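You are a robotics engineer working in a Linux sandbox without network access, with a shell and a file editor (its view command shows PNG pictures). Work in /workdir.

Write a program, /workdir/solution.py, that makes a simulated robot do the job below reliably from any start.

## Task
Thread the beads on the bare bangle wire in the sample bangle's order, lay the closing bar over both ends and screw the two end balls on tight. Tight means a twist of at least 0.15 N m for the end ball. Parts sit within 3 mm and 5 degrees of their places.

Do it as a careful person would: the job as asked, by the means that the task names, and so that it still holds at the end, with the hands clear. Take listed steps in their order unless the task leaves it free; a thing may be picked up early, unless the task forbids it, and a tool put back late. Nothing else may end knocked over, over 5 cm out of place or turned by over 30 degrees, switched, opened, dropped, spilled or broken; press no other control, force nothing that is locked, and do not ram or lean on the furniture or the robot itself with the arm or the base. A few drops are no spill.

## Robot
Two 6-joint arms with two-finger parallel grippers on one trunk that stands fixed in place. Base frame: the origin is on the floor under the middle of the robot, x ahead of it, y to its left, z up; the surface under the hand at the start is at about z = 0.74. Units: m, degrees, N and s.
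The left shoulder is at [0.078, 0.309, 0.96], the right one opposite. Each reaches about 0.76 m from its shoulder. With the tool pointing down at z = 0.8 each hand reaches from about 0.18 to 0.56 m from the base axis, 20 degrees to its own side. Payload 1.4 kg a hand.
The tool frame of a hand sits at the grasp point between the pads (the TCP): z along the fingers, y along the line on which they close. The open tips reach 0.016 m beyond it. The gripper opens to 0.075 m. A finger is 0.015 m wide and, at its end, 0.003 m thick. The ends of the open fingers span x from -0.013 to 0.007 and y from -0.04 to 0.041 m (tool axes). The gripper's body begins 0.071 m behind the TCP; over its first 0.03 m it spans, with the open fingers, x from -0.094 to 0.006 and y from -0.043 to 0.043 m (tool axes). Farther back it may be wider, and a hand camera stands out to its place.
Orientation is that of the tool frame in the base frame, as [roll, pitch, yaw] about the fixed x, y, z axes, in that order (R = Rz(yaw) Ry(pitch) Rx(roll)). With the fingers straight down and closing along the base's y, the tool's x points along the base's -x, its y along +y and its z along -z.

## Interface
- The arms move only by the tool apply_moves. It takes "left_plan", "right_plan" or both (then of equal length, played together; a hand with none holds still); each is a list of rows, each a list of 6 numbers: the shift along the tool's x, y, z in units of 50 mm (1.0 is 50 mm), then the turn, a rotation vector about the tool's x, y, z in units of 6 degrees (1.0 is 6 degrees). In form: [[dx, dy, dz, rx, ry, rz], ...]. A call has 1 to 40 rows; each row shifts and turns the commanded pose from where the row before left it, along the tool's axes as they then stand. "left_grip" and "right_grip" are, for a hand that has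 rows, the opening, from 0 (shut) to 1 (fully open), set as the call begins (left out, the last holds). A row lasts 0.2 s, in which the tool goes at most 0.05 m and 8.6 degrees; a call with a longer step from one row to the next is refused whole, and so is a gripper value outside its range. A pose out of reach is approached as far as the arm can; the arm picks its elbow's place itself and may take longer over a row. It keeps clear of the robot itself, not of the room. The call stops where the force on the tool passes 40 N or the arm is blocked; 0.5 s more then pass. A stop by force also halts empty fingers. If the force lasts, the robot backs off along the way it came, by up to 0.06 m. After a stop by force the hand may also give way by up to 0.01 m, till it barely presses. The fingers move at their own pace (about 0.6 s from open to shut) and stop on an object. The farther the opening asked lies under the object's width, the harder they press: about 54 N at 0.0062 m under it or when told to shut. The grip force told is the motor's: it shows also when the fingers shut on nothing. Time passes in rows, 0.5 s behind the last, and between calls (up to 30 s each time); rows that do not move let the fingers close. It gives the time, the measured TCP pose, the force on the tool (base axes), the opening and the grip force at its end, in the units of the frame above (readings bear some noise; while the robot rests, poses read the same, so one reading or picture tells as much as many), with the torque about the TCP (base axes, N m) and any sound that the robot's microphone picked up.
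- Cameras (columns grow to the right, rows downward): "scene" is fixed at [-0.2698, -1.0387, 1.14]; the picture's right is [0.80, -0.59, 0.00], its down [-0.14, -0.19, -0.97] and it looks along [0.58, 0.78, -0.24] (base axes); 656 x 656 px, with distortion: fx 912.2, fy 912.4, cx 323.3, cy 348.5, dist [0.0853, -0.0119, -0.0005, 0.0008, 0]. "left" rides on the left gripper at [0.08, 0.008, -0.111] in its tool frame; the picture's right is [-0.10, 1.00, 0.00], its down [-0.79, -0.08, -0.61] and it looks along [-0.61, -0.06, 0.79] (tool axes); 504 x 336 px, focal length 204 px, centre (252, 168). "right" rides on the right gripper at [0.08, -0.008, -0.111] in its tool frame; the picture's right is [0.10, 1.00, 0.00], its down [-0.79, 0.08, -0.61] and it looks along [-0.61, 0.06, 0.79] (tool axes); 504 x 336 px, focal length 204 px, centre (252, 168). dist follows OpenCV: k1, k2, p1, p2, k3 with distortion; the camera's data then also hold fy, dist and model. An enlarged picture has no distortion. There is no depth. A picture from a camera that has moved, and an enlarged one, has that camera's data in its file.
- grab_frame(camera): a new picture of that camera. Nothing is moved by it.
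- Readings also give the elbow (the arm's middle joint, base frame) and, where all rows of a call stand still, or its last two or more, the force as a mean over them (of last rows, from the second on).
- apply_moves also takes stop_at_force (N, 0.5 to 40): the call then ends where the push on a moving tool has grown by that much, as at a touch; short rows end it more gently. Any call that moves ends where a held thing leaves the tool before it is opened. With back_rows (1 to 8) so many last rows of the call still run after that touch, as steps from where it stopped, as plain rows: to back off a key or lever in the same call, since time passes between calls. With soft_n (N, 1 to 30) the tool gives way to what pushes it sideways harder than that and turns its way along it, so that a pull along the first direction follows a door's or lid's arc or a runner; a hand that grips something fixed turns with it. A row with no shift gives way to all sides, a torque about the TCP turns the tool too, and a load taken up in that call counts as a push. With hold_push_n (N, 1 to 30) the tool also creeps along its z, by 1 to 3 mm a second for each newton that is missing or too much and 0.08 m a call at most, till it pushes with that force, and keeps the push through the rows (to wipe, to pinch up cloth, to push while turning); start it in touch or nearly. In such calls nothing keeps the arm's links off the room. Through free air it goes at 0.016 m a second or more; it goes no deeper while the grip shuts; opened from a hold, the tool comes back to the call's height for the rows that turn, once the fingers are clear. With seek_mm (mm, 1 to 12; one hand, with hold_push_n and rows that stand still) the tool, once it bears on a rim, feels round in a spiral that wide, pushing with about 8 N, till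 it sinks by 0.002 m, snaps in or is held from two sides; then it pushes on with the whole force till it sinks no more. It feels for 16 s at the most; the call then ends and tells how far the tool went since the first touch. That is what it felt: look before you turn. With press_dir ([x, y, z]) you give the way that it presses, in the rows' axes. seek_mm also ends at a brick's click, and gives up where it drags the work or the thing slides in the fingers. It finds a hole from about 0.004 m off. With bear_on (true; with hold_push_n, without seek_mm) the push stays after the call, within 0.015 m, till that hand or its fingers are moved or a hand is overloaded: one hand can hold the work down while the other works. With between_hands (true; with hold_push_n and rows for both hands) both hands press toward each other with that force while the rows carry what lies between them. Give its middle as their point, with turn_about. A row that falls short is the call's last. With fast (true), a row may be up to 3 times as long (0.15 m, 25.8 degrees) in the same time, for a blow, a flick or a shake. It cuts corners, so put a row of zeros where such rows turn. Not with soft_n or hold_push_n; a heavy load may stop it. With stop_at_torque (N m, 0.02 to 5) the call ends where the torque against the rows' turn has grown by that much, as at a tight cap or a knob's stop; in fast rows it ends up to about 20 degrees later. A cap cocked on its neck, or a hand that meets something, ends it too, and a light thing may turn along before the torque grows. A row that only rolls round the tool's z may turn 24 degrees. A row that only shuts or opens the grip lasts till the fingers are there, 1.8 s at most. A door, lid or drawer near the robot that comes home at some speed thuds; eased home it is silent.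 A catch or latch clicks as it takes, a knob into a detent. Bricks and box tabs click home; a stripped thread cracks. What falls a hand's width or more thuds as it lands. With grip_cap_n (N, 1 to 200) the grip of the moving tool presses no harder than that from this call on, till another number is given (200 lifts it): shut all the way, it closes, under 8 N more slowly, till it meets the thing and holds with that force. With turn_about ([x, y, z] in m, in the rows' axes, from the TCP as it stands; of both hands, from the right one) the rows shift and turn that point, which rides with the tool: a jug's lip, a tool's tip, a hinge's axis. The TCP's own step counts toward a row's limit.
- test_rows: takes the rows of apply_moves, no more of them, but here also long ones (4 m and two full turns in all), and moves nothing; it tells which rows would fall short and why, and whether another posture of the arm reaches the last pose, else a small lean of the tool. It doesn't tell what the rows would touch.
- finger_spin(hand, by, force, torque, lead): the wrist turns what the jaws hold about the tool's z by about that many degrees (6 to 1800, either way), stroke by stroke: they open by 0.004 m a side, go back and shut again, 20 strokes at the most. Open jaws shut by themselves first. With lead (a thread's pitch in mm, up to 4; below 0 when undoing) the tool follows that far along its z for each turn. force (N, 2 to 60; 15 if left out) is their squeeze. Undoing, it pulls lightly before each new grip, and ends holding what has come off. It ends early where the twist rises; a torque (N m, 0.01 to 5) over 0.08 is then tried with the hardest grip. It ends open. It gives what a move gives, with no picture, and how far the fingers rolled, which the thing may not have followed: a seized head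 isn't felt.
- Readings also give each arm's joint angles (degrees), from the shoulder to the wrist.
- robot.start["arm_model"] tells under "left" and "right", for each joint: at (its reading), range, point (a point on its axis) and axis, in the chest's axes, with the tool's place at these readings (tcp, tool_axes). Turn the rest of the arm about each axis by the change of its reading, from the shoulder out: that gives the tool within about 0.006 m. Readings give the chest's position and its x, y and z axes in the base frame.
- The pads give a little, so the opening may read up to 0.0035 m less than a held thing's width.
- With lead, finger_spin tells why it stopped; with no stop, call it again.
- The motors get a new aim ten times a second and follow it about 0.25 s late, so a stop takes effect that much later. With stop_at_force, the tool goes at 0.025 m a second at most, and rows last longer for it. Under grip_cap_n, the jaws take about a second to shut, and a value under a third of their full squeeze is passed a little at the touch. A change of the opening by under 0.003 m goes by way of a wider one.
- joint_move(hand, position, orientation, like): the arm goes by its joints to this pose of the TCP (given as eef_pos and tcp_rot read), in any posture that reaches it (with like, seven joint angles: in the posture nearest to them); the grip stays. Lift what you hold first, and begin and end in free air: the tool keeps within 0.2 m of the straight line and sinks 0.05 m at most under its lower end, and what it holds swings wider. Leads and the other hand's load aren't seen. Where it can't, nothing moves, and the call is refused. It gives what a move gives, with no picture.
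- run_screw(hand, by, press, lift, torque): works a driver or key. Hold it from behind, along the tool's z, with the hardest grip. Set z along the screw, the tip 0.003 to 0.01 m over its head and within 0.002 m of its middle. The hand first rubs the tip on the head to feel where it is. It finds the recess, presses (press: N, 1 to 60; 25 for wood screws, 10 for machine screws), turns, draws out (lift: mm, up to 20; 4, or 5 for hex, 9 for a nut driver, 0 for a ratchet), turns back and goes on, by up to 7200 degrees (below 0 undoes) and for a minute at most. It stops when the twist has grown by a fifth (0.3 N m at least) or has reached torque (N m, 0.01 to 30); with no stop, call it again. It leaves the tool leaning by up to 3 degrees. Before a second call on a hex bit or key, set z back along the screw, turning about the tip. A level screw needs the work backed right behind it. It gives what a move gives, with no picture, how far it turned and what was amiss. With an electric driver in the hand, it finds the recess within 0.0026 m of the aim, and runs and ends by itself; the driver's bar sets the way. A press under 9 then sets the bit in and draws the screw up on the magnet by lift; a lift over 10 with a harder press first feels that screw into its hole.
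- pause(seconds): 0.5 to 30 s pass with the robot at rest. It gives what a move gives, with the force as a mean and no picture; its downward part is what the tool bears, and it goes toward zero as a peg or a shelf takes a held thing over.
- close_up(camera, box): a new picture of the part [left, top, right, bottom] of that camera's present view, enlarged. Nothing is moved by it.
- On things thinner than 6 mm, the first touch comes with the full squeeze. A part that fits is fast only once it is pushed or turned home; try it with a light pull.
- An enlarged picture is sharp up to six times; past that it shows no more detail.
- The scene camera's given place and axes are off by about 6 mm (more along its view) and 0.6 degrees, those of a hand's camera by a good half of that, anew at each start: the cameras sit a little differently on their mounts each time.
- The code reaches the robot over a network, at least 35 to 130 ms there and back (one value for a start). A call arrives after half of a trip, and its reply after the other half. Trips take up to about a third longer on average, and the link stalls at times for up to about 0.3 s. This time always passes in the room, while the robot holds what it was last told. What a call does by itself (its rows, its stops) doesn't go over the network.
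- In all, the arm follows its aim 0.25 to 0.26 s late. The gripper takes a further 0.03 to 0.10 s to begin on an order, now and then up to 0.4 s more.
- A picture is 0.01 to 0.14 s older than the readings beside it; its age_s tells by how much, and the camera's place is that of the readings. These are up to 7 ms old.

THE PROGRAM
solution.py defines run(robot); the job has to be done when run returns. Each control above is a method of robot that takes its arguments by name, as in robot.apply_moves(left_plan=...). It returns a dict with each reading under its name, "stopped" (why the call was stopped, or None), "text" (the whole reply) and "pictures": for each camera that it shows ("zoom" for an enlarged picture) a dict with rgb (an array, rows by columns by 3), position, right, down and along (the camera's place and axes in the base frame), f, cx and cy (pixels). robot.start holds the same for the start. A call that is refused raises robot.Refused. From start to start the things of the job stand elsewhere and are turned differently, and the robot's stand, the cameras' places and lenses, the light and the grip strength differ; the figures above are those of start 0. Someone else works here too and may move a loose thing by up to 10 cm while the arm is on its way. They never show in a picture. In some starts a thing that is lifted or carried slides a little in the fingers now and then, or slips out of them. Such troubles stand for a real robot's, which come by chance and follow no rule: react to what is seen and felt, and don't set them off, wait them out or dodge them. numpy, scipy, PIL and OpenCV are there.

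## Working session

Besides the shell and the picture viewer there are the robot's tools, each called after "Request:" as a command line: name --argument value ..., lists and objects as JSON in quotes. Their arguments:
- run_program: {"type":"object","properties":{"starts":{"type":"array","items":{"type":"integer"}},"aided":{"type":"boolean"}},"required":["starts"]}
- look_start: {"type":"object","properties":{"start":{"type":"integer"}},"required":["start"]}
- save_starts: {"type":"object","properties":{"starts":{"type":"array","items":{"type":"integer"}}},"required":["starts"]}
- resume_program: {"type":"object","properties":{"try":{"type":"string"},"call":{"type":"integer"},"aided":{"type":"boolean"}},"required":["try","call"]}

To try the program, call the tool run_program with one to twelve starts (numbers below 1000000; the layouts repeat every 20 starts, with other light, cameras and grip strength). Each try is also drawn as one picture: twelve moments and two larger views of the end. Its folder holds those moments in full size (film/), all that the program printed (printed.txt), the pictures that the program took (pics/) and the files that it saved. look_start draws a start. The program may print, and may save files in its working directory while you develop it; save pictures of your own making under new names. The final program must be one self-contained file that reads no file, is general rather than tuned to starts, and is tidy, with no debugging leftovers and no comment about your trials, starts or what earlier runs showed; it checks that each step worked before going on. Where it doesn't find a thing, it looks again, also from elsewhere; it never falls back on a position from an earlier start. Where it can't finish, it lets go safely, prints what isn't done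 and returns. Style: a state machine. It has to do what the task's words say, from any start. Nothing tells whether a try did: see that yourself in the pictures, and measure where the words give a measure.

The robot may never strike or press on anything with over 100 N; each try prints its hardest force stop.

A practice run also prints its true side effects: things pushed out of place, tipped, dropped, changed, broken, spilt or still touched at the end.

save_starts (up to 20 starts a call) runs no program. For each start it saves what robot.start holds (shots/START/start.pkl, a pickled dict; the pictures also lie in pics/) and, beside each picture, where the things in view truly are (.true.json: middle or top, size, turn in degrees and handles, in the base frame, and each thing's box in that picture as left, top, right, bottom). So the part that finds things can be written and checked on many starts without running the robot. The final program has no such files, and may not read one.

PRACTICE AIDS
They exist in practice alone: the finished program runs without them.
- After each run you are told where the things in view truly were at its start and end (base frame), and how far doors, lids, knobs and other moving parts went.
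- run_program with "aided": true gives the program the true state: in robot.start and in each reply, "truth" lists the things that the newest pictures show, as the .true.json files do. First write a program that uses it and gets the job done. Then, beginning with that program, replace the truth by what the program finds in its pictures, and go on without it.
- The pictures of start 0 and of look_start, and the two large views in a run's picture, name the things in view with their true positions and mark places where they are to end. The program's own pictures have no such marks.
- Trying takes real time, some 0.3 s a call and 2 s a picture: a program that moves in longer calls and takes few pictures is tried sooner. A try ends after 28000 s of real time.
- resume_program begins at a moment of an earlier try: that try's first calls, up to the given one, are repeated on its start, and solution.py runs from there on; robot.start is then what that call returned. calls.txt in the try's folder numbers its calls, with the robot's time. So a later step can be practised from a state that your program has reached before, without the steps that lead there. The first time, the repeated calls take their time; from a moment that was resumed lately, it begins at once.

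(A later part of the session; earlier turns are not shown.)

View /workdir/tmp/a.jpg

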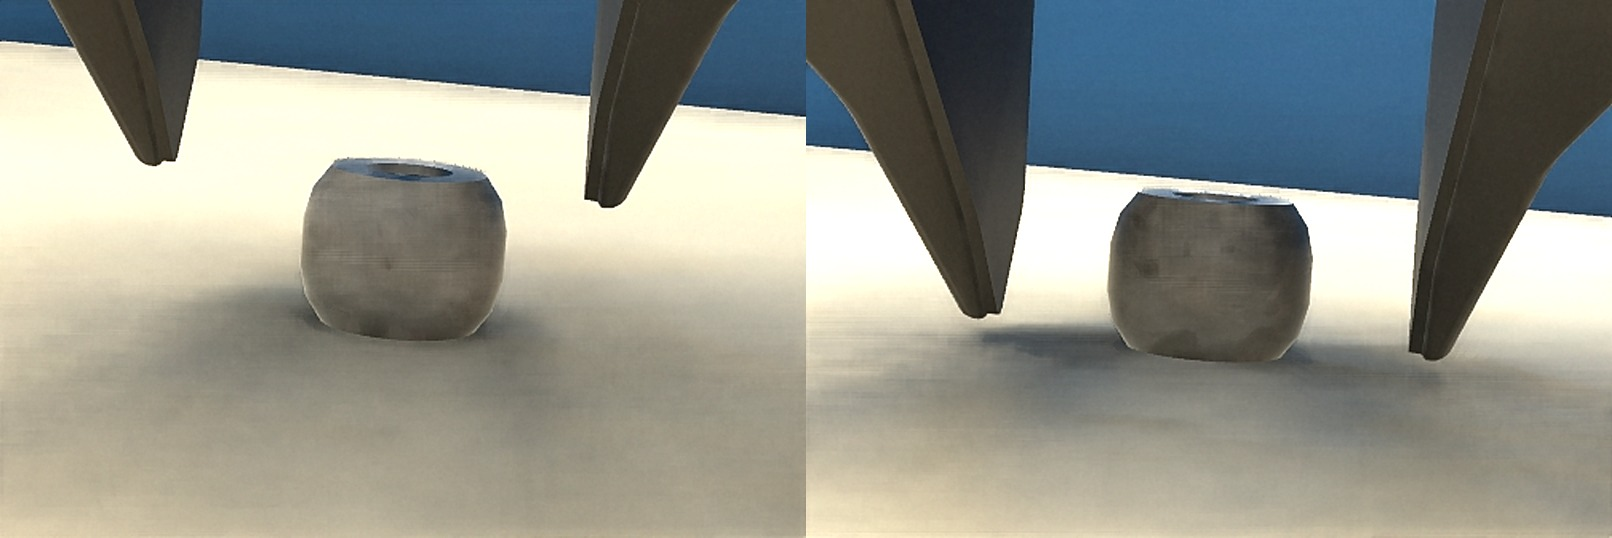

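```bash
cd /workdir && ls && wc -l src/* solution.py
```

```text
an1.py
an10.py
an11.py
an12.py
an13.py
an14.py
an15.py
an16.py
an17.py
an18.py
an19.py
an2.py
an20.py
an21.py
an22.py
an23.py
an24.py
an25.py
an26.py
an27.py
an28.py
an29.py
an3.py
an30.py
an31.py
an32.py
an33.py
an34.py
an35.py
an36.py
an37.py
an38.py
an39.py
an4.py
an40.py
an41.py
an42.py
an43.py
an44.py
an45.py
an46.py
an47.py
an48.py
an49.py
an5.py
an50.py
an51.py
an52.py
an53.py
an54.py
an55.py
an56.py
an57.py
an58.py
an59.py
an6.py
an60.py
an61.py
an62.py
an63.py
an64.py
an65.py
an66.py
an7.py
an8.py
an9.py
barexp.py
build.py
core.py
creep.py
dev.py
drop.py
ed.py
exp.py
exp_old.py
exp_screw.py
exp_t.py
final.py
kin.py
lg.py
mkcache.py
mont.py
old
pics
pics.py
quick.py
resume.py
runs
shots
show.py
solution.py
src
start0
summ.py
sunk.py
tmp
twist.py
vis.py
   108 src/00_base.py
   120 src/10_kin.py
   105 src/20_view.py
   102 src/30_round.py
   183 src/35_shape.py
   110 src/40_calib.py
   147 src/45_layout.py
   168 src/47_parts.py
   117 src/48_table.py
   128 src/50_arm.py
    60 src/60_survey.py
   171 src/65_plan.py
   479 src/80_job.py
  1998 solution.py
  3996 total
```

```bash
cd /workdir && cat src/80_job.py
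```

```text
# ---------------------------------------------------------------- the job

CARRY_GRIP_N = 25
TURNING_GRIP_N = 30
FULL_GRIP_N = 200
RELEASE_OPENING = 0.028
SWING_OPENING = 0.034
SEAT_TWIST_NM = 0.1
TIGHTENING_TWIST_NM = 0.2
PROOF_TWIST_NM = 0.17
MOST_TURNS = 12
SURVEY_SWINGS = (0, 25, -12, 50)
THREADING_TRIES = np.array([(0, 0), (-0.0021, 0), (0.0021, 0), (0, -0.0018), (0, 0.0018)])
TROUBLES_A_PART = 14
GRASPS_A_PART = 24


class Job:
    """The state machine. Each state is a method that does one step, checks it and returns the next state."""

    def __init__(self, robot):
        shared = {'reading': robot.start}
        self.robot, self.table = robot, Table()
        self.arms = [Arm(robot, side, shared) for side in ('left', 'right')]
        self.part = self.grasp = self.yaw = self.swing = self.failed = None
        self.holding = self.calibrated = False
        self.troubles = self.surveys = self.grasps = self.turned = 0
        self.setbacks = (Trouble, robot.Refused, ValueError, IndexError, cv2.error)

    @property
    def bangle(self):
        return self.table.bangle

    def run(self, state):
        """Go from state to state till one returns None."""
        while state:
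            try:
                state = state()
            except self.setbacks as trouble:
                print(f'{state.__name__}: {trouble}')
                self.failed, self.troubles = state.__name__, self.troubles + 1
                state = self.recover if self.troubles <= TROUBLES_A_PART else self.give_up

    # ---- helpers

    def travel(self, arm, goal, opening=None):
        """Take a hand through free air to a goal, with the other one out of its way."""
        if arm is not self.arm:
            self.travel(self.arm, park_pose(self.arm))
            self.arm = arm
        load = None
        if self.holding:
            ends = BAR_HOLES if self.part.kind == 'bar' else np.zeros((1, 3))
            load = np.c_[place(self.grasp.frame, ends), np.full(len(ends), 0.01)]
        way = way_to(arm, goal, self.table, load)
        legs = [way[:1], way[1:]] if way[0][2, 3] - arm.here[2, 3] > 0.015 else [way]
        legs = legs + [[goal]] if way[-1][2, 3] - goal[2, 3] > 0.015 else legs[:-1] + [legs[-1] + [goal]]
        for leg in legs:
            arm.move(*leg, opening=opening, rest=1)

    def let_go(self):
        self.arm.grip(RELEASE_OPENING)
        self.holding = False
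        self.arm.nudge(0.03 * UP, step=0.01)

    def lay_down(self, regrasp):
        """Lay the held part on a free spot of the table."""
        arm, goal = self.arm, plan_set_down(self.arms, self.table, self.grasp, regrasp)
        self.travel(arm, shifted(goal, 0.03 * UP))
        arm.settle(shifted(goal, 0.009 * UP), 0.003)
        arm.move(shifted(goal, -0.002 * UP), step=0.003, rest=1, free=False)
        self.part.frame, self.part.tried = self.grasp.held_at, []
        note('set', (arm.here - goal)[:3, 3] * 1e3)
        self.table.parts.append(self.part)
        self.let_go()

    def see_lying(self, reach):
        """Find the part on the table from close by. Returns whether it is within reach of where it was."""
        part = self.part
        size, pixel, spin = (0.056, 0.0002, 3) if part.kind == 'bar' else (0.0135, 0.0001, 0.01)
        view = self.arm.look_at(place(part.frame, part.shape.points), 0.01)
        fit = Edges(view, part.position, size + reach, pixel).find(part.shape, [part.frame], reach, tilt=3, spin=spin)
        note('  fit', fit.support, (fit.position - part.position) * 1e3, local(self.arm.here, fit.position) * 1e3, np.degrees(turn_vector(fit.frame[:3, :3] @ part.frame[:3, :3].T)))
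        if fit.support > 0.4:
            part.frame = fit.frame if part.kind == 'bar' else pose(part.frame[:3, :3], fit.position)
        return fit.support > 0.4

    def see_held(self, view, reach):
        """Find the part between the fingers, where it may have slid or tipped. A ball may also be the wrong way up."""
        expected, shape = self.grasp.held_at, self.part.shape
        if self.part.kind == 'bar':
            size, pixel, tips, leeway = 0.056, 0.0002, (0, -4, 4, -8, 8), dict(depth=0.002, tilt=3, spin=5)
        elif self.part.is_bead:
            size, pixel, tips, leeway = 0.0135, 0.00012, range(-36, 37, 9), dict(depth=3e-5, tilt=3)
        else:
            size, pixel, tips, leeway = 0.0135, 0.00012, (0, -12, 12, -24, 24, 180), dict(depth=3e-5)
        edges = Edges(view, expected[:3, 3], size + reach, pixel)
        fits = {tip: edges.find(shape, [expected @ upright(0, np.zeros(3), tip)], reach, **leeway) for tip in tips}
        fit = fits[max(tips, key=lambda tip: fits[tip].support + 0.14 * (tip == 0))]
        note('held', fit.support, local(self.arm.here, fit.position) * 1e3, np.degrees(turn_vector(expected[:3, :3].T @ fit.frame[:3, :3])), self.arm.width)
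        if fit.support < 0.35 or self.arm.width < 0.008:
            raise Trouble(f'the {self.part} is not in the fingers as it was')
        self.grasp.saw(np.linalg.inv(self.arm.here) @ fit.frame)

    def bangle_views(self, turns):
        """Pictures from before the bangle, each after the bangle has been found in it anew."""
        arms = sorted(self.arms, key=lambda a: a is not self.arm)[:2 - self.holding]
        for arm, goal in itertools.islice(front_poses(arms, self.bangle, 30), 2):
            self.travel(arm, goal, None if self.holding else FULL_OPENING)
            view = arm.look_at(self.bangle.corners)
            if self.bangle.find(view, turns):
                yield view

    def over_wire(self, offset, turned=0.0):
        """The tool pose that holds the part's underside so far ahead of, beside and above the wire's end."""
        seat = upright(self.yaw, self.bangle.tip(self.bangle.end) + self.part.height / 2 * UP)
        return self.grasp.tool_for(self.yaw + turned, place(seat, offset))

    def off_wire(self):
        """How far the held part's underside is ahead of, beside and above the wire's end."""
        return local(self.over_wire(np.zeros(3)) @ self.grasp.frame, self.grasp.held_at[:3, 3])

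    def swing_to(self, yaw, above=0.004):
        """Swing the open hand round the ball to a heading, and find the ball from there."""
        arm, swing = self.arm, self.swing
        now = heading(-arm.here[:3, 0])
        eased = (1 - np.cos(np.linspace(0, np.pi, 3 + int(abs(yaw - now) / 14))[1:])) / 2
        arm.move(*[swing.tool_at(now + t * (yaw - now), above) for t in eased], swing=24, rest=1, fast=True)
        ball = swing.ball_at(yaw)
        fit = Edges(arm.look_at(ball), ball, 0.022, 0.00012).find(BALL, [upright(0, ball)], 0.008, depth=0.004, tilt=2)
        note('  ball', fit.support, fit.position * 1e3, (fit.position - ball) * 1e3, local(arm.here, fit.position) * 1e3)
        if fit.support < 0.4:
            raise Trouble('the end ball is not on the wire')
        swing.saw(yaw, fit.position)

    def stroke(self, span, pace, squeeze, twist):
        """Grip the ball and turn it by a span, at a pace (degrees a row). Returns whether it met that twist."""
        arm, swing = self.arm, self.swing
        first = min(swing.first, (swing.first + swing.last + span) / 2)
        self.swing_to(first)
        arm.settle(swing.tool_at(first), 0.0015, tries=9)
        point = local(arm.here, swing.ball_at(first)) * [1, 0, 1]
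        arm.grip(0.0, grip_cap_n=squeeze)
        if arm.width < 0.012:
            raise Trouble('the fingers missed the end ball')
        yaws = np.arange(first - pace, max(first - span, swing.last) - 0.1, -pace)
        arc = [swing.tool_at(yaw, point=point) for yaw in yaws]
        stopped = arm.move(*arc, swing=8.5, free=False, stop_at_torque=twist)
        held = arm.width > 0.012
        self.turned += first - heading(-arm.here[:3, 0])
        r = arm.reading; F, M = np.array(r[arm.side + '_force']), np.array(r[arm.side + '_moment']); ball = swing.ball_at(heading(-arm.here[:3, 0])) #dev
        note('stroke', twist, round(first - heading(-arm.here[:3, 0]), 1), round(self.turned), (place(arm.here, point) - ball) * 1e3, F, (M + np.cross(arm.here[:3, 3] - ball, F))[2], arm.width)
        arm.grip(SWING_OPENING)
        if not held:
            raise Trouble('the fingers came off the end ball')
        return stopped

    # ---- states

    def survey(self):
        """Look over the whole table, each time from elsewhere. The first pictures also calibrate the arms."""
        swing = SURVEY_SWINGS[self.surveys % len(SURVEY_SWINGS)]
        self.surveys += 1
        if self.bangle:
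            self.travel(self.arm, park_pose(self.arm))
        views = survey_views(self.arms, swing)
        sightings = [seen for view in views for seen in sight_round_parts(view)]
        if not self.calibrated:
            calibrate(views, sightings, FULL_OPENING)
            self.calibrated = True
        top = TopView(views, FULL_OPENING)
        if not (swing and self.bangle):
            self.table.find_fixtures(top)
            self.table.parts = []
        self.table.find_parts(top, sightings)
        return self.find_wire

    def find_wire(self):
        """Find the bangle that is being made, and go on from what is on it and in the hand."""
        view = next(self.bangle_views(range(-60, 61, 4)), None)
        if view is None:
            raise Trouble('the wire is not in sight')
        if not self.table.sample.count:
            return self.read_sample
        if self.holding:
            return self.lift
        if self.bangle.wears(self.bangle.count, view):
            return self.measure_swing if self.bangle.next.kind == 'ball' else self.advance
        return self.choose

    def read_sample(self):
        """Read the order of the beads off the sample."""
        sample_bangle = Bangle(self.table.sample.frame)
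        sample_bangle.count = len(sample_bangle.places)
        for arm, goal in itertools.islice(front_poses(self.arms, sample_bangle, 48), 4):
            self.travel(arm, goal)
            view = arm.look_at(sample_bangle.corners, 0.02)
            found = sample_bangle.find(view, range(-15, 16, 5))
            kinds = [sample_bangle.part_at(i).kind_in(view) for i in range(BEAD_COUNT)]
            note('sample', kinds)
            if found and all(kinds):
                for bead, kind in zip(self.bangle.places, kinds):
                    bead.kind = 'yellow' if kind == 'ball' else kind
                self.table.sample = sample_bangle
                return self.choose
        raise Trouble('the sample cannot be read')

    def choose(self):
        """Choose the part that goes on next: for each end, the one that lies most to its side."""
        fitting = [part for part in self.table.parts if part.kind == self.bangle.next.kind]
        if not fitting:
            raise Trouble(f'no {self.bangle.next} is in sight')
        if self.part not in fitting or self.troubles % 4 == 3:
            self.part = max(fitting, key=lambda part: self.bangle.end * part.position[1] - (part is self.part))
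        return self.inspect_bar if self.part.kind == 'bar' else self.inspect

    def inspect(self):
        """Look closely at a round part: is it still there, and how does it lie?"""
        part, found = self.part, []
        for elevations in ((58, 70, 50, 40, 33), (80, 70, 45, 36)):
            poses = list(itertools.islice(view_poses(self.arms, self.table, part, elevations), 1 + self.troubles % 3))
            for arm, goal in poses[-1:]:
                self.travel(arm, goal, FULL_OPENING)
                view = arm.look_at(part.position, 0.04)
                found += [(view, point) for kind, point in self.table.update(view, part.position, 0.03)
                          if kind == part.kind and norm(point - part.position) < 0.012][:1]
            if part.is_bead or not found:
                break
        support = part.fit_lie(found) if found else 0
        note('inspect', part, support, part.position * 1e3, part.frame[:3, 2])
        self.table.parts = [other for other in self.table.parts if other is not part] + [part] * (support > 0.33)
        if support > 0.33:
            return self.plan
        self.table.update(self.arm.look_at(part.position, 0.12), part.position, 0)
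        raise Trouble(f'the {part} is not where it was')

    def inspect_bar(self):
        """Look closely at the closing bar: is it still there, and how does it lie?"""
        bar = self.part
        for arm, goal in itertools.islice(view_poses(self.arms, self.table, bar, (58, 70, 45)), 3):
            self.travel(arm, goal, FULL_OPENING)
            view = arm.look_at(bar.position, 0.065)
            fit = find_bar(view, bar.position, heading(bar.frame[:3, 0]), 0.0003)
            note('bar', fit.support, fit.position * 1e3, heading(fit.frame[:3, 0]), fit.axis)
            if fit.support > 0.45:
                height = max(fit.position[2], self.table.ground(fit.position) + bar.height / 2)
                bar.frame = pose(fit.frame[:3, :3], meet_level(view.eye, fit.position - view.eye, height))
                return self.plan
        self.table.parts.remove(bar)
        raise Trouble('the closing bar is not where it was')

    def plan(self):
        """Choose a hand and a grasp for the part."""
        self.grasps += 1
        if self.grasps > GRASPS_A_PART:
            return self.give_up
        self.grasp = plan_grasp(self.arms, self.table, self.part)
        return self.pick if self.grasp else self.drag

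    def drag(self):
        """Draw a part that cannot be grasped nearer, with a fingertip on its top."""
        part = self.part
        arm, goal, shift = plan_drag(self.arms, self.table, part)
        note('drag', arm.side, Rotation.from_matrix(goal[:3, :3]).as_euler('ZYZ', degrees=True))
        self.travel(arm, shifted(goal, 0.035 * UP + shift / 2), FULL_OPENING)
        arm.settle(shifted(goal, 0.012 * UP), 0.002)
        arm.grip(FULL_OPENING)
        expected = part.position
        if not self.see_lying(0.011):
            raise Trouble(f'the {part} is not where it was')
        goal = shifted(goal, part.position - expected)
        arm.settle(shifted(goal, 0.004 * UP), 0.001)
        arm.move(shifted(goal, -0.001 * UP), step=0.003, rest=1, free=False, press=1)
        arm.look_at(part.position); note('  on', (arm.here - goal)[:3, 3] * 1e3) #dev
        arm.move(*[shifted(goal, t * shift - 0.001 * UP) for t in np.linspace(0.1, 1, 10)], rest=1, free=False, press=1)
        arm.look_at(part.position + shift, 0.04); note('  off', (arm.here - shifted(goal, shift))[:3, 3] * 1e3) #dev
        arm.nudge(0.02 * UP, step=0.005)
        part.frame = shifted(part.frame, shift)
        return self.choose

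    def pick(self):
        """Go down on the part, led by the hand's camera, and shut the fingers."""
        arm, part, grasp = self.grasp.arm, self.part, self.grasp
        part.tried.append(grasp.rotation)
        note('pick', arm.side, Rotation.from_matrix(grasp.rotation).as_euler('ZYZ', degrees=True), grasp.point * 1e3, grasp.opening)
        self.travel(arm, grasp.tool_over(0.03), grasp.opening)
        if not self.see_lying(0.011):
            raise Trouble(f'the {part} is not where it was')
        for height, within in ((0.012, 0.003), (0.0, 0.001), (0.0, 0.001)):
            arm.settle(grasp.tool_over(height), within)
            self.see_lying(0.004)
            if norm((local(arm.here, part.position) - grasp.point)[::2]) < (0.004 if part.kind == 'bar' else 0.0027):
                break
        else:
            raise Trouble(f'the fingers do not get round the {part}')
        if part.depth < 0.005:
            arm.move(grasp.tool_over(-0.001), free=False, press=1.5)
        arm.grip(0.0, grip_cap_n=CARRY_GRIP_N)
        grasp.saw(np.linalg.inv(arm.here) @ part.frame)
        if arm.width < 0.008:
            raise Trouble(f'the fingers missed the {part}')
        self.holding = True
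        self.table.parts.remove(part)
        return self.lift

    def lift(self):
        """Lift the part, and see whether it is held so that it can go on the wire."""
        self.travel(self.arm, self.arm.nearest(shifted(self.arm.here, 0.035 * UP), self.arm.joints))
        self.see_held(self.arm.look_at(place(self.grasp.held_at, self.part.shape.points), 0.01), 0.005)
        self.yaw = self.grasp.delivery(self.bangle, self.troubles)
        return self.set_down if self.yaw is None or self.part.kind != self.bangle.next.kind else self.line_up

    def set_down(self):
        """Lay the part on a free spot, turned so that it can be taken better."""
        self.lay_down(regrasp=True)
        return self.survey if self.failed == 'find_wire' else self.choose

    def line_up(self):
        """Bring the part over the wire, and find both by the hand's camera."""
        arm, grasp, bangle = self.arm, self.grasp, self.bangle
        is_bar = self.part.kind == 'bar'
        over = self.part.height / 2 * UP - 0.018 * is_bar * level(bangle.yaw)
        self.travel(arm, grasp.tool_for(self.yaw, bangle.tip(bangle.end) + over + 0.018 * UP))
        for reach, gap in ((0.009, 0.008), (0.005, None)):
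            body = place(grasp.held_at, self.part.shape.points)
            if self.part.is_bead:
                view = arm.look_at([bangle.tip(1), bangle.tip(-1), *body], reach + 0.008)
                found = bangle.find_end(view, reach, [body])
            else:
                view = arm.look_at([bangle.tip(1) - 0.04 * UP, bangle.tip(-1) - 0.04 * UP, *body], reach + 0.008)
                found = bangle.find(view, range(-4, 5, 4))
            if not found:
                raise Trouble('the wire is not where it was')
            if bangle.count == BAR_INDEX + 1 and gap and not bangle.wears(BAR_INDEX, view):
                bangle.count = BAR_INDEX
                raise Trouble('the closing bar has come off')
            self.see_held(arm.look_at(body, 0.01) if self.part.kind == 'ball' else view, 0.004)
            self.yaw += is_bar * wrap(bangle.yaw + 90 - self.yaw, 180)
            if gap:
                arm.settle(grasp.tool_for(self.yaw, bangle.tip(bangle.end) + over + gap * UP), 0.002)
        return self.start_ball if self.part.kind == 'ball' else self.thread

    def thread(self):
        """Lower a bead or the bar on the wire. If it lands on the tip, slide it till it sinks, or try nearby."""
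        arm = self.arm
        usual = [-0.0011, 0] if self.part.is_bead else [0.0024, 0.0011 * level(self.yaw - self.bangle.yaw)[1]]
        for ahead, aside in usual + THREADING_TRIES:
            arm.settle(self.over_wire([ahead, aside, 0.002]), 0.0008)
            aim = np.array([ahead, aside, -0.008])
            for _ in range(3):
                arm.move(self.over_wire(aim), step=0.003, rest=1, free=False)
                note('  sunk', self.off_wire() * 1e3)
                if -0.0075 < self.off_wire()[2] < -0.003:
                    arm.move(self.over_wire(aim - 0.004 * UP), step=0.003, rest=1, free=False)
                    note('  sunk', self.off_wire() * 1e3)
                if self.off_wire()[2] < -0.0065:
                    self.let_go()
                    return self.check
                aim += [0.0015, aside - self.off_wire()[1], 0]
            arm.move(self.over_wire([*self.off_wire()[:2], 0.003]), step=0.004, free=False)
        raise Trouble(f'the {self.part} does not go on the wire')

    def start_ball(self):
        """Press the ball lightly on the thread and turn it in. It has caught if it withstands a light pull."""
        arm, ahead = self.arm, (-0.0005, -0.002, 0.001)[self.troubles % 3]
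        arm.settle(self.over_wire([ahead, 0, 0.002]), 0.0006)
        arm.move(self.over_wire([ahead, 0, -0.0015]), step=0.002, rest=1, free=False, press=1.0)
        note('  sunk', self.off_wire() * 1e3)
        arc = [self.over_wire([ahead, 0, -0.0015], -angle) for angle in range(5, FIRST_STROKE + 1, 5)]
        arm.move(*arc, rest=1, free=False, press=2.0)
        note('  sunk', self.off_wire() * 1e3)
        arm.move(self.over_wire([ahead, 0, 0.0055], -FIRST_STROKE), step=0.003, rest=1, free=False)
        note('  sunk', self.off_wire() * 1e3)
        if self.off_wire()[2] > 0.003:
            raise Trouble('the end ball has not caught the thread')
        self.let_go()
        return self.measure_swing

    def measure_swing(self):
        """Find the ball from the end, the middle and the start of the hand's swing round it."""
        swing = self.swing = Swing(self.arms, self.bangle.tip(self.bangle.end) + 0.006 * UP)
        note('strokes', swing.arm.side, swing.first, swing.last)
        self.travel(swing.arm, swing.tool_at(swing.last, 0.014), SWING_OPENING)
        yaws, seen = np.linspace(swing.last, swing.first, 3), []
        for yaw, above in zip(yaws, (0.01, 0.004, 0.004)):
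            self.swing_to(yaw, above)
            seen.append(swing.ball_at(yaw))
        swing.curve, self.turned = np.polyfit(yaws, seen, 2), 0
        return self.run_down

    def run_down(self):
        """Turn the ball down its thread in long strokes, till it meets its seat."""
        if self.turned > 360 * MOST_TURNS:
            raise Trouble('the end ball does not come to its seat')
        return self.tighten if self.stroke(180, 8, TURNING_GRIP_N, SEAT_TWIST_NM) else self.run_down

    def tighten(self):
        """Turn the ball tight, slowly. It is tight if it then withstands the proof twist under a new grip."""
        self.stroke(19.5, 1.5, FULL_GRIP_N, TIGHTENING_TWIST_NM)
        if not self.stroke(7.5, 1.5, FULL_GRIP_N, PROOF_TWIST_NM):
            raise Trouble('the end ball is not tight yet')
        self.arm.nudge(0.03 * UP, step=0.01)
        return self.check

    def check(self):
        """See whether the part has come to rest in its place."""
        if not any(self.bangle.wears(self.bangle.count, view) for view in self.bangle_views(range(-12, 13, 4))):
            raise Trouble(f'the {self.bangle.next} is not on the bangle')
        return self.advance

    def advance(self):
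        """Count the part as done."""
        self.bangle.count += 1
        self.troubles, self.surveys, self.grasps, self.failed = 0, 0, 0, None
        return self.choose if self.bangle.count < len(self.bangle.places) else self.finish

    def recover(self):
        """Back off, and look again at whatever the failed step has left in doubt."""
        if self.holding and self.arm.width > 0.008:
            return self.draw_back
        if self.holding:
            lost_at = self.grasp.held_at
            self.part.frame = upright(heading(lost_at[:3, 0]), [*lost_at[:2, 3], TABLE_Z + RADIUS])
            self.table.parts.append(self.part)
        self.let_go()
        if not self.bangle or self.failed in ('survey', 'find_wire', 'read_sample', 'choose', 'check'):
            return self.survey
        at_the_table = self.failed in ('inspect', 'inspect_bar', 'drag', 'pick', 'lift', 'set_down')
        return self.choose if at_the_table else self.find_wire

    def draw_back(self):
        """Raise the held part for a new try. A ball that does not come along is on its thread after all."""
        arm, before = self.arm, self.arm.here
        arm.nudge(0.011 * UP, step=0.004, rest=1, free=False)
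        if self.failed == 'start_ball' and arm.here[2, 3] - before[2, 3] < 0.005:
            arm.move(before, free=False)
            self.let_go()
            return self.find_wire
        if self.failed == 'find_wire' or self.troubles % 4 == 0:
            return self.set_down
        return self.find_wire if self.failed == 'line_up' else self.lift

    def give_up(self):
        """Put down what is in the hand, take the hands away and tell what is left to do."""
        try:
            if self.holding:
                self.lay_down(regrasp=False)
            else:
                self.let_go()
            if self.bangle:
                self.travel(self.arm, park_pose(self.arm))
        except self.setbacks as trouble:
            print(f'The hand is not clear: {trouble}')
        if self.bangle and self.table.sample.count:
            print('Not done:', ', '.join(str(part) for part in self.bangle.places[self.bangle.count:]))
        else:
            print('Not done: the beads, the closing bar and the end balls')

    def finish(self):
        """Look over the whole bangle once more, and take the hands away."""
        arms, bangle = sorted(self.arms, key=lambda a: a is not self.arm), self.bangle
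        doubtful = range(bangle.count)
        for arm, goal in itertools.islice(front_poses(arms, bangle, 48), 3):
            if doubtful:
                self.travel(arm, goal, FULL_OPENING)
                view = arm.look_at(bangle.corners)
                bangle.find(view, range(-12, 13, 4))
                doubtful = [index for index in doubtful if not bangle.wears(index, view)]
        self.travel(self.arm, park_pose(self.arm))
        if doubtful:
            print('Not seen in place at the end:', ', '.join(str(bangle.places[index]) for index in doubtful))
        else:
            print('Done: the beads match the sample, the bar is on and both end balls are tight')


def run(robot):
    job = Job(robot)
    job.run(job.survey)
```

```bash
cd /workdir && cat src/00_base.py src/20_view.py src/35_shape.py
```

```text
"""Make a bangle like the sample: thread the beads, lay the closing bar, screw on the end balls.

The state machine is the class Job at the end of the file. Its usual way is

    survey -> find_wire -> read_sample, then for each part
    choose -> inspect -> plan -> pick -> lift -> line_up
        -> thread                                             (a bead or the bar)
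        -> start_ball -> measure_swing -> run_down -> tighten (an end ball)
    -> check -> advance, and at last finish.

A part that lies badly goes through drag or set_down first. A step that fails leads to recover, and too many
such steps to give_up. The arms' readings are a little off, so the hand's camera leads every fine move.
Lengths are in m and angles in degrees, but for joint angles, which are in radians.
"""
import itertools
from dataclasses import dataclass, field

import cv2
import numpy as np
from scipy.optimize import least_squares
from scipy.spatial.transform import Rotation

# Sizes of the parts and of the work place (m).
TABLE_Z = 0.74
BOARD_HEIGHT = 0.007
RADIUS = 0.008
BEAD_HEIGHT = 0.012
BALL_HEIGHT = 0.015
WIRE_SPAN = 0.072
WIRE_TOP_Z = TABLE_Z + 0.127
BAR_SIZE = np.array([0.092, 0.016, 0.005])
BAR_REST_Z = TABLE_Z + 0.0185
CLEAR_Z = TABLE_Z + 0.215
UP = np.array([0.0, 0.0, 1.0])


class Trouble(Exception):
    """A step did not work out."""


# ---------------------------------------------------------------- geometry

def unit(v):
    v = np.asarray(v, float)
    return v / np.linalg.norm(v, axis=-1, keepdims=True)


def norm(v):
    return np.linalg.norm(v, axis=-1)


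def turn(vector):
    return Rotation.from_rotvec(vector).as_matrix()


def turn_vector(matrix):
    return Rotation.from_matrix(matrix).as_rotvec()


def pose(rotation, position):
    out = np.eye(4)
    out[:3, :3], out[:3, 3] = rotation, position
    return out


def upright(yaw, position, tilt=0.0):
    """A frame with this heading, whose z leans that way by the tilt (degrees)."""
    return pose(Rotation.from_euler('ZY', [yaw, tilt], degrees=True).as_matrix(), position)


def shifted(frame, shift):
    return pose(frame[:3, :3], frame[:3, 3] + shift)


def place(frame, points):
    """Points given in a frame, in the axes that the frame is given in."""
    return np.asarray(points) @ frame[:3, :3].T + frame[:3, 3]


def local(frame, points):
    return (np.asarray(points) - frame[:3, 3]) @ frame[:3, :3]


def tool_rotation(yaw, pitch, roll=0.0):
    """Fingers straight down, then swung out by pitch toward the heading yaw (degrees)."""
    return Rotation.from_euler('ZYZ', [yaw, 180 - pitch, roll], degrees=True).as_matrix()


def pose_with(rotation, tool_point, position):
    """The tool pose that puts a point of the tool at a position."""
    return pose(rotation, np.asarray(position) - rotation @ tool_point)


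def heading(v):
    return float(np.degrees(np.arctan2(v[1], v[0])))


def level(degrees):
    a = np.radians(degrees)
    return np.stack([np.cos(a), np.sin(a), np.zeros_like(a)], -1)


def wrap(degrees, period=360.0):
    return (degrees + period / 2) % period - period / 2


def circle(n):
    return level(np.arange(n) * 360.0 / n)[:, :2]
# ---------------------------------------------------------------- pictures

OPPONENT_COLOURS = np.float32([[1 / 3, 1 / 3, 1 / 3], [0.8, -0.8, 0], [-0.4, -0.4, 0.8]])
TONE_AXES = OPPONENT_COLOURS * np.float32([[1], [2.5], [2.5]])
TONE_FLOOR = 12


def camera_pose(picture):
    axes = np.transpose([picture['right'], picture['down'], picture['along']])
    return pose(Rotation.from_matrix(axes).as_matrix(), picture['position'])


class View:
    """A picture with its pinhole camera."""

    def __init__(self, rgb, focal, centre, frame):
        self.rgb, self.focal, self.centre, self.frame = rgb, focal, np.asarray(centre, float), frame

    @property
    def eye(self):
        return self.frame[:3, 3]

    @property
    def matrix(self):
        return np.array([[self.focal, 0, self.centre[0]], [0, self.focal, self.centre[1]], [0, 0, 1]])

    def project(self, points):
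        p = local(self.frame, points)
        return self.centre + self.focal * p[..., :2] / np.maximum(p[..., 2:], 1e-4)

    def ray(self, pixels):
        xy = (np.asarray(pixels, float) - self.centre) / self.focal
        return unit(np.concatenate([xy, np.ones_like(xy[..., :1])], -1)) @ self.frame[:3, :3].T

    def on_level(self, pixels, z):
        return meet_level(self.eye, self.ray(pixels), z)

    def pixels(self, step=1):
        rows, columns = self.rgb.shape[:2]
        return np.stack(np.meshgrid(np.arange(0.0, columns, step), np.arange(0.0, rows, step)), -1)

    def shows(self, points, margin=0.0):
        pixels = self.project(points)
        return np.all((pixels >= margin) & (pixels <= np.array(self.rgb.shape[1::-1]) - 1 - margin), -1)

    def covered(self, bodies, margin):
        """The mask of convex bodies, each given by its corners, with a margin in pixels."""
        mask = np.zeros(self.rgb.shape[:2], np.uint8)
        for corners in bodies:
            hull = cv2.convexHull(np.clip(self.project(corners), -2e4, 2e4).astype(np.int32))
            cv2.polylines(cv2.fillConvexPoly(mask, hull, 1), [hull], True, 1, 2 * margin)
        return mask

    def facing(self, point, pixel_size, half):
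        """The part round a point, as an upright camera aimed at it would see it: balls are circles there."""
        along = unit(point - self.eye)
        right = unit(np.cross(along, UP + [1e-3, 0, 0]))
        frame = pose(np.transpose([right, np.cross(along, right), along]), self.eye)
        out = View(None, norm(point - self.eye) / pixel_size, [half, half], frame)
        shrink = self.focal / out.focal
        source = cv2.GaussianBlur(self.rgb, (0, 0), 0.45 * shrink) if shrink > 1.3 else self.rgb
        warp = self.matrix @ self.frame[:3, :3].T @ frame[:3, :3] @ np.linalg.inv(out.matrix)
        out.rgb = cv2.warpPerspective(source, warp, (2 * half + 1,) * 2, borderMode=cv2.BORDER_REPLICATE,
                                      flags=cv2.INTER_CUBIC | cv2.WARP_INVERSE_MAP)
        return out


class HandView(View):
    """A picture of a hand's camera, which keeps the joint angles it was taken at."""

    def __init__(self, picture, chain, joints):
        super().__init__(picture['rgb'], picture['f'], [picture['cx'] - 0.5, picture['cy'] - 0.5], None)
        self.chain, self.joints = chain, joints
        self.put(chain.true(joints))

    def put(self, tool):
        self.tool, self.frame = tool, tool @ self.chain.mount

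    @property
    def table_tone(self):
        return self.chain.table_tone


def meet_level(eye, rays, z):
    return eye + rays * (z - eye[..., 2:]) / np.minimum(rays[..., 2:], -1e-3)


def sample(image, pixels):
    """The image's values at these places."""
    pixels = np.asarray(pixels, np.float32)
    shape = pixels.shape[:-1] + image.shape[2:]
    if not pixels.size:
        return np.zeros(shape, image.dtype)
    flat = pixels.reshape(-1, pixels.shape[-2], 2)
    values = cv2.remap(image, flat[..., 0], flat[..., 1], cv2.INTER_LINEAR, borderMode=cv2.BORDER_REPLICATE)
    return values.reshape(shape)


def tones(rgb, blur=0.7):
    """Lightness, redness and blueness on a log scale, where exposure and colour cast are mere offsets."""
    return cv2.transform(np.log(cv2.GaussianBlur(rgb.astype(np.float32), (0, 0), blur) + TONE_FLOOR), TONE_AXES)


def rgb_of(tone):
    return np.exp(np.linalg.solve(TONE_AXES, tone)) - TONE_FLOOR
# ---------------------------------------------------------------- exact shapes in close pictures

@dataclass(eq=False)
class Shape:
    """Points on the edges of a body, each with its direction and the normals of the two faces that meet there.

    Edges that are not solid must be missing in a picture: they mark where a rod has ended.
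    """
    points: np.ndarray
    tangents: np.ndarray
    normals: np.ndarray
    sharp: np.ndarray
    solid: np.ndarray

    @classmethod
    def of(cls, edges, missing=()):
        columns = [np.broadcast_arrays(*edge, i < len(edges)) for i, edge in enumerate([*edges, *missing])]
        points, tangents, first, second, sharp, solid = (np.concatenate(c) for c in zip(*columns))
        return cls(points, unit(tangents), np.stack([first, second], 1), sharp[:, 0], solid[:, 0])

    @classmethod
    def joined(cls, pieces, frame, view):
        """What a picture shows of a body made of several shapes, each at its place. Each hides those before it."""
        columns, hidden = [], view.covered([], 1)
        for shape, own in reversed(pieces):
            points, rotation = place(frame @ own, shape.points), own[:3, :3].T
            shown = view.shows(points, 3) & (sample(hidden, view.project(points)) == 0)
            hidden |= view.covered([points[shape.solid]], 1)
            columns.append([column[shown] for column in (place(own, shape.points), shape.tangents @ rotation,
                                                         shape.normals @ rotation, shape.sharp, shape.solid)])
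        return cls(*(np.concatenate(c) for c in zip(*columns)))

    def seen_from(self, eye):
        front = np.einsum('nij,nj->ni', self.normals, eye - self.points) > 0
        return np.where(self.sharp, front.any(1), front[:, 0] != front[:, 1])


def rim(radius, centre, normal):
    """The edge of an upright hole."""
    out = level(np.arange(0, 360, 10))
    return centre + radius * out, np.cross(UP, out), normal, normal, True


def lathe(profile, sharp):
    """The edges of a turned body. The profile gives radius and height in mm, from the bottom up."""
    out = level(np.arange(0, 360, 6))
    before, after = (level(np.arange(0, 360, 6) + half) for half in (-3, 3))
    profile = np.array(profile) / 1000
    runs = np.diff(profile, axis=0)
    edges = []
    for i, ((r, h), (dr, dh)) in enumerate(zip(profile, runs)):
        if i:
            below = runs[i - 1, 1] * out - runs[i - 1, 0] * UP
            edges.append((r * out + h * UP, np.cross(UP, out), below, dh * out - dr * UP, i in sharp))
        count = round(dh / (0.09 * profile[:, 0].max()))
        for t in (np.arange(count) + 0.5) / max(count, 1):
            edges.append(((r + t * dr) * out + (h + t * dh) * UP, dr * out + dh * UP,
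                          dh * before - dr * UP, dh * after - dr * UP, False))
    return edges


def cuboid(size):
    """The edges of a box."""
    edges = []
    for along, first, second in (np.roll(np.eye(3), k, 0) for k in range(3)):
        steps = np.arange(0.001, size @ along, 0.0015 if size @ along > 0.03 else 0.0007)[:, None] - size @ along / 2
        for a, b in itertools.product((first, -first), (second, -second)):
            edges.append(((a + b) * size / 2 + steps * along, along, a, b, True))
    return edges


BEAD_PROFILE = [(0, -6), (6.17, -6), (7.43, -4), (7.93, -1.7), (7.93, 1.7), (7.43, 4), (6.17, 6), (0, 6)]
BALL_PROFILE = [(0, -7.5), (5.58, -7.5), (7.3, -5.1), (7.95, -2), (7.95, 1.75), (6.8, 5.3), (4.15, 7.5), (0, 7.5)]
BEAD = Shape.of(lathe(BEAD_PROFILE, (1, 6)) + [rim(0.0035, side * 0.006 * UP, side * UP) for side in (-1, 1)])
BALL = Shape.of(lathe(BALL_PROFILE, (1,)) + [rim(0.0028, -0.0075 * UP, -UP)])
BALL_MOUTH = Shape.of([rim(radius, -0.0075 * UP, -UP) for radius in (0.0027, 0.0029, 0.0056)])
BAR_HOLES = np.outer([-0.5, 0.5], [WIRE_SPAN, 0, 0])
BAR = Shape.of(cuboid(BAR_SIZE) + [rim(0.0032, hole + UP * BAR_SIZE / 2, UP) for hole in BAR_HOLES])
THREAD = [(1.97, -5.9), (1.95, -0.8), (0.7, 0), (0, 0)]
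OVER_THE_TIP = lathe([(1.97, 1), (1.97, 6)], ())
WIRE_END = Shape.of(lathe([(1.97, -11)] + THREAD, (1,)), missing=OVER_THE_TIP)
WIRE_STUB = Shape.of(lathe(THREAD, ()), missing=OVER_THE_TIP)
WIRE_PIECE = Shape.of(lathe([(1.97, -1), (1.97, 1)], ()))


@dataclass(eq=False)
class Fit:
    """Where one picture shows a body, and the share of its edges that the picture bears out."""
    frame: np.ndarray
    support: float
    view: View

    @property
    def position(self):
        return self.frame[:3, 3]

    @property
    def axis(self):
        return self.frame[:3, 2]


class Edges:
    """The edges that a picture shows round a point."""

    def __init__(self, view, point, reach, pixel_size=0.0001, in_front=()):
        self.view, self.pixel_size = view, pixel_size
        self.patch = view.facing(point, pixel_size, int(reach / pixel_size))
        self.hidden = self.patch.covered(in_front, int(0.001 / pixel_size))
        blur = max(1.2, 0.7 * self.patch.focal / view.focal)
        light = (self.patch.rgb / np.float32(255)) ** 1.5
        image = cv2.transform(cv2.GaussianBlur(light, (0, 0), blur), OPPONENT_COLOURS)
        self.faint = 0.018 * (cv2.blur(image[..., 0], (15, 15)) + 0.01)
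        self.slopes = [cv2.Sobel(image, -1, *order, scale=1 / 8) for order in ((1, 0), (0, 1))]
        self.maps = None

    def outline(self, shape, frame, solid=True):
        """The visible edge points of a body: in space, in the patch, and their normals in the patch."""
        seen = shape.seen_from(local(frame, self.view.eye)) & (shape.solid == solid)
        points, tangents = place(frame, shape.points[seen]), shape.tangents[seen] @ frame[:3, :3].T
        free = sample(self.hidden, self.patch.project(points)) == 0
        points, tangents = points[free], tangents[free]
        pixels = self.patch.project(points)
        along = unit(self.patch.project(points + 1e-5 * tangents) - pixels + 1e-12)
        return points, pixels, along[:, ::-1] * [1, -1]

    @staticmethod
    def strength(across, along, faint):
        return np.maximum(across - along, 0) / (across + faint)

    def search(self, shape, frame, reach):
        """The body shifted across the line of sight to where its outline matches best, and the match."""
        if self.maps is None:
            gx, gy = self.slopes
            slopes = [norm(gx * c + gy * s) for c, s in np.float32(circle(24)[:12])]
            strengths = [self.strength(slopes[k], slopes[k - 6], self.faint) for k in range(12)]
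            self.maps = [cv2.blur(cv2.dilate(s, None, iterations=2), (3, 3)) for s in strengths]
        span, count = int(reach / self.pixel_size), 1
        score = np.zeros((2 * span + 1,) * 2, np.float32)
        for solid, tally in ((True, np.add), (False, np.subtract)):
            _, pixels, normals = self.outline(shape, frame, solid)
            count += solid * len(pixels)
            bins = np.round(np.arctan2(normals[:, 1], normals[:, 0]) * 12 / np.pi).astype(int) % 12
            for (u, v), k in zip(np.clip(np.round(pixels).astype(int), span, len(self.maps[0]) - span - 1), bins):
                tally(score, self.maps[k][v - span:v + span + 1, u - span:u + span + 1], out=score)
        _, best, _, where = cv2.minMaxLoc(score)
        scale = norm(frame[:3, 3] - self.view.eye) / self.patch.focal
        return shifted(frame, self.patch.frame[:3, :2] @ (np.array(where) - span) * scale), best / count

    def misses(self, shape, frame, reach):
        """How far, in pixels, the picture's edges lie off the outline, how clear they are, and the derivatives."""
        points, pixels, normals = self.outline(shape, frame)
        if len(points) < 8:
            return np.zeros(1), np.zeros(1), np.zeros((1, 6))
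        offsets = np.arange(-reach, reach + 0.1, 0.25)
        gx, gy = (sample(s, pixels[:, None] + normals[:, None] * offsets[:, None]) for s in self.slopes)
        c, s = normals.T[..., None, None]
        across, along = cv2.blur(norm(gx * c + gy * s), (5, 1)), norm(gy * c - gx * s)
        rows, best = np.arange(len(points)), across.argmax(1)
        clear = self.strength(across[rows, best], along[rows, best], sample(self.faint, pixels))
        clear *= (best > 0) & (best < len(offsets) - 1)
        pull = normals @ self.patch.frame[:3, :2].T
        sight = (points - self.view.eye) / local(self.patch.frame, points)[:, 2:]
        pull = pull - np.sum(pull * sight, 1, keepdims=True) * self.patch.frame[:3, 2]
        pull *= self.patch.focal / local(self.patch.frame, points)[:, 2:]
        return offsets[best], clear, np.c_[pull, np.cross(points - frame[:3, 3], pull)]

    def fit(self, shape, frame, depth=0.01, tilt=0.01, spin=0.01):
        """Move the body till its outline lies on the picture's edges. The rest says how far off it may be."""
        sight, axis, moved = unit(frame[:3, 3] - self.view.eye), frame[:3, 2], np.zeros(6)
        prior = np.diag([1e4] * 3 + [np.radians(tilt) ** -2] * 3)
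        prior[:3, :3] += np.outer(sight, sight) / depth ** 2
        prior[3:, 3:] += np.outer(axis, axis) * (np.radians(spin) ** -2 - np.radians(tilt) ** -2)
        for reach, scale in ((7, 4), (6, 3), (4, 2), (3, 1.2), (3, 0.8), (3, 0.8)):
            miss, clear, slope = self.misses(shape, frame, reach)
            weighted = slope.T * clear / (1 + (miss / scale) ** 2)
            step = np.linalg.solve(weighted @ slope + prior, weighted @ miss - prior @ moved)
            frame, moved = pose(turn(step[3:]) @ frame[:3, :3], frame[:3, 3] + step[:3]), moved + step
        return Fit(frame, float(np.mean((clear > 0.25) & (np.abs(miss) < 1.3))), self.view)

    def find(self, shape, frames, reach, keep=1, **leeway):
        """The best fit that comes of several guesses, each of which may be off by the reach."""
        found = sorted((self.search(shape, frame, reach) for frame in frames), key=lambda f: -f[1])
        return max((self.fit(shape, frame, **leeway) for frame, _ in found[:keep]), key=lambda f: f.support)
```

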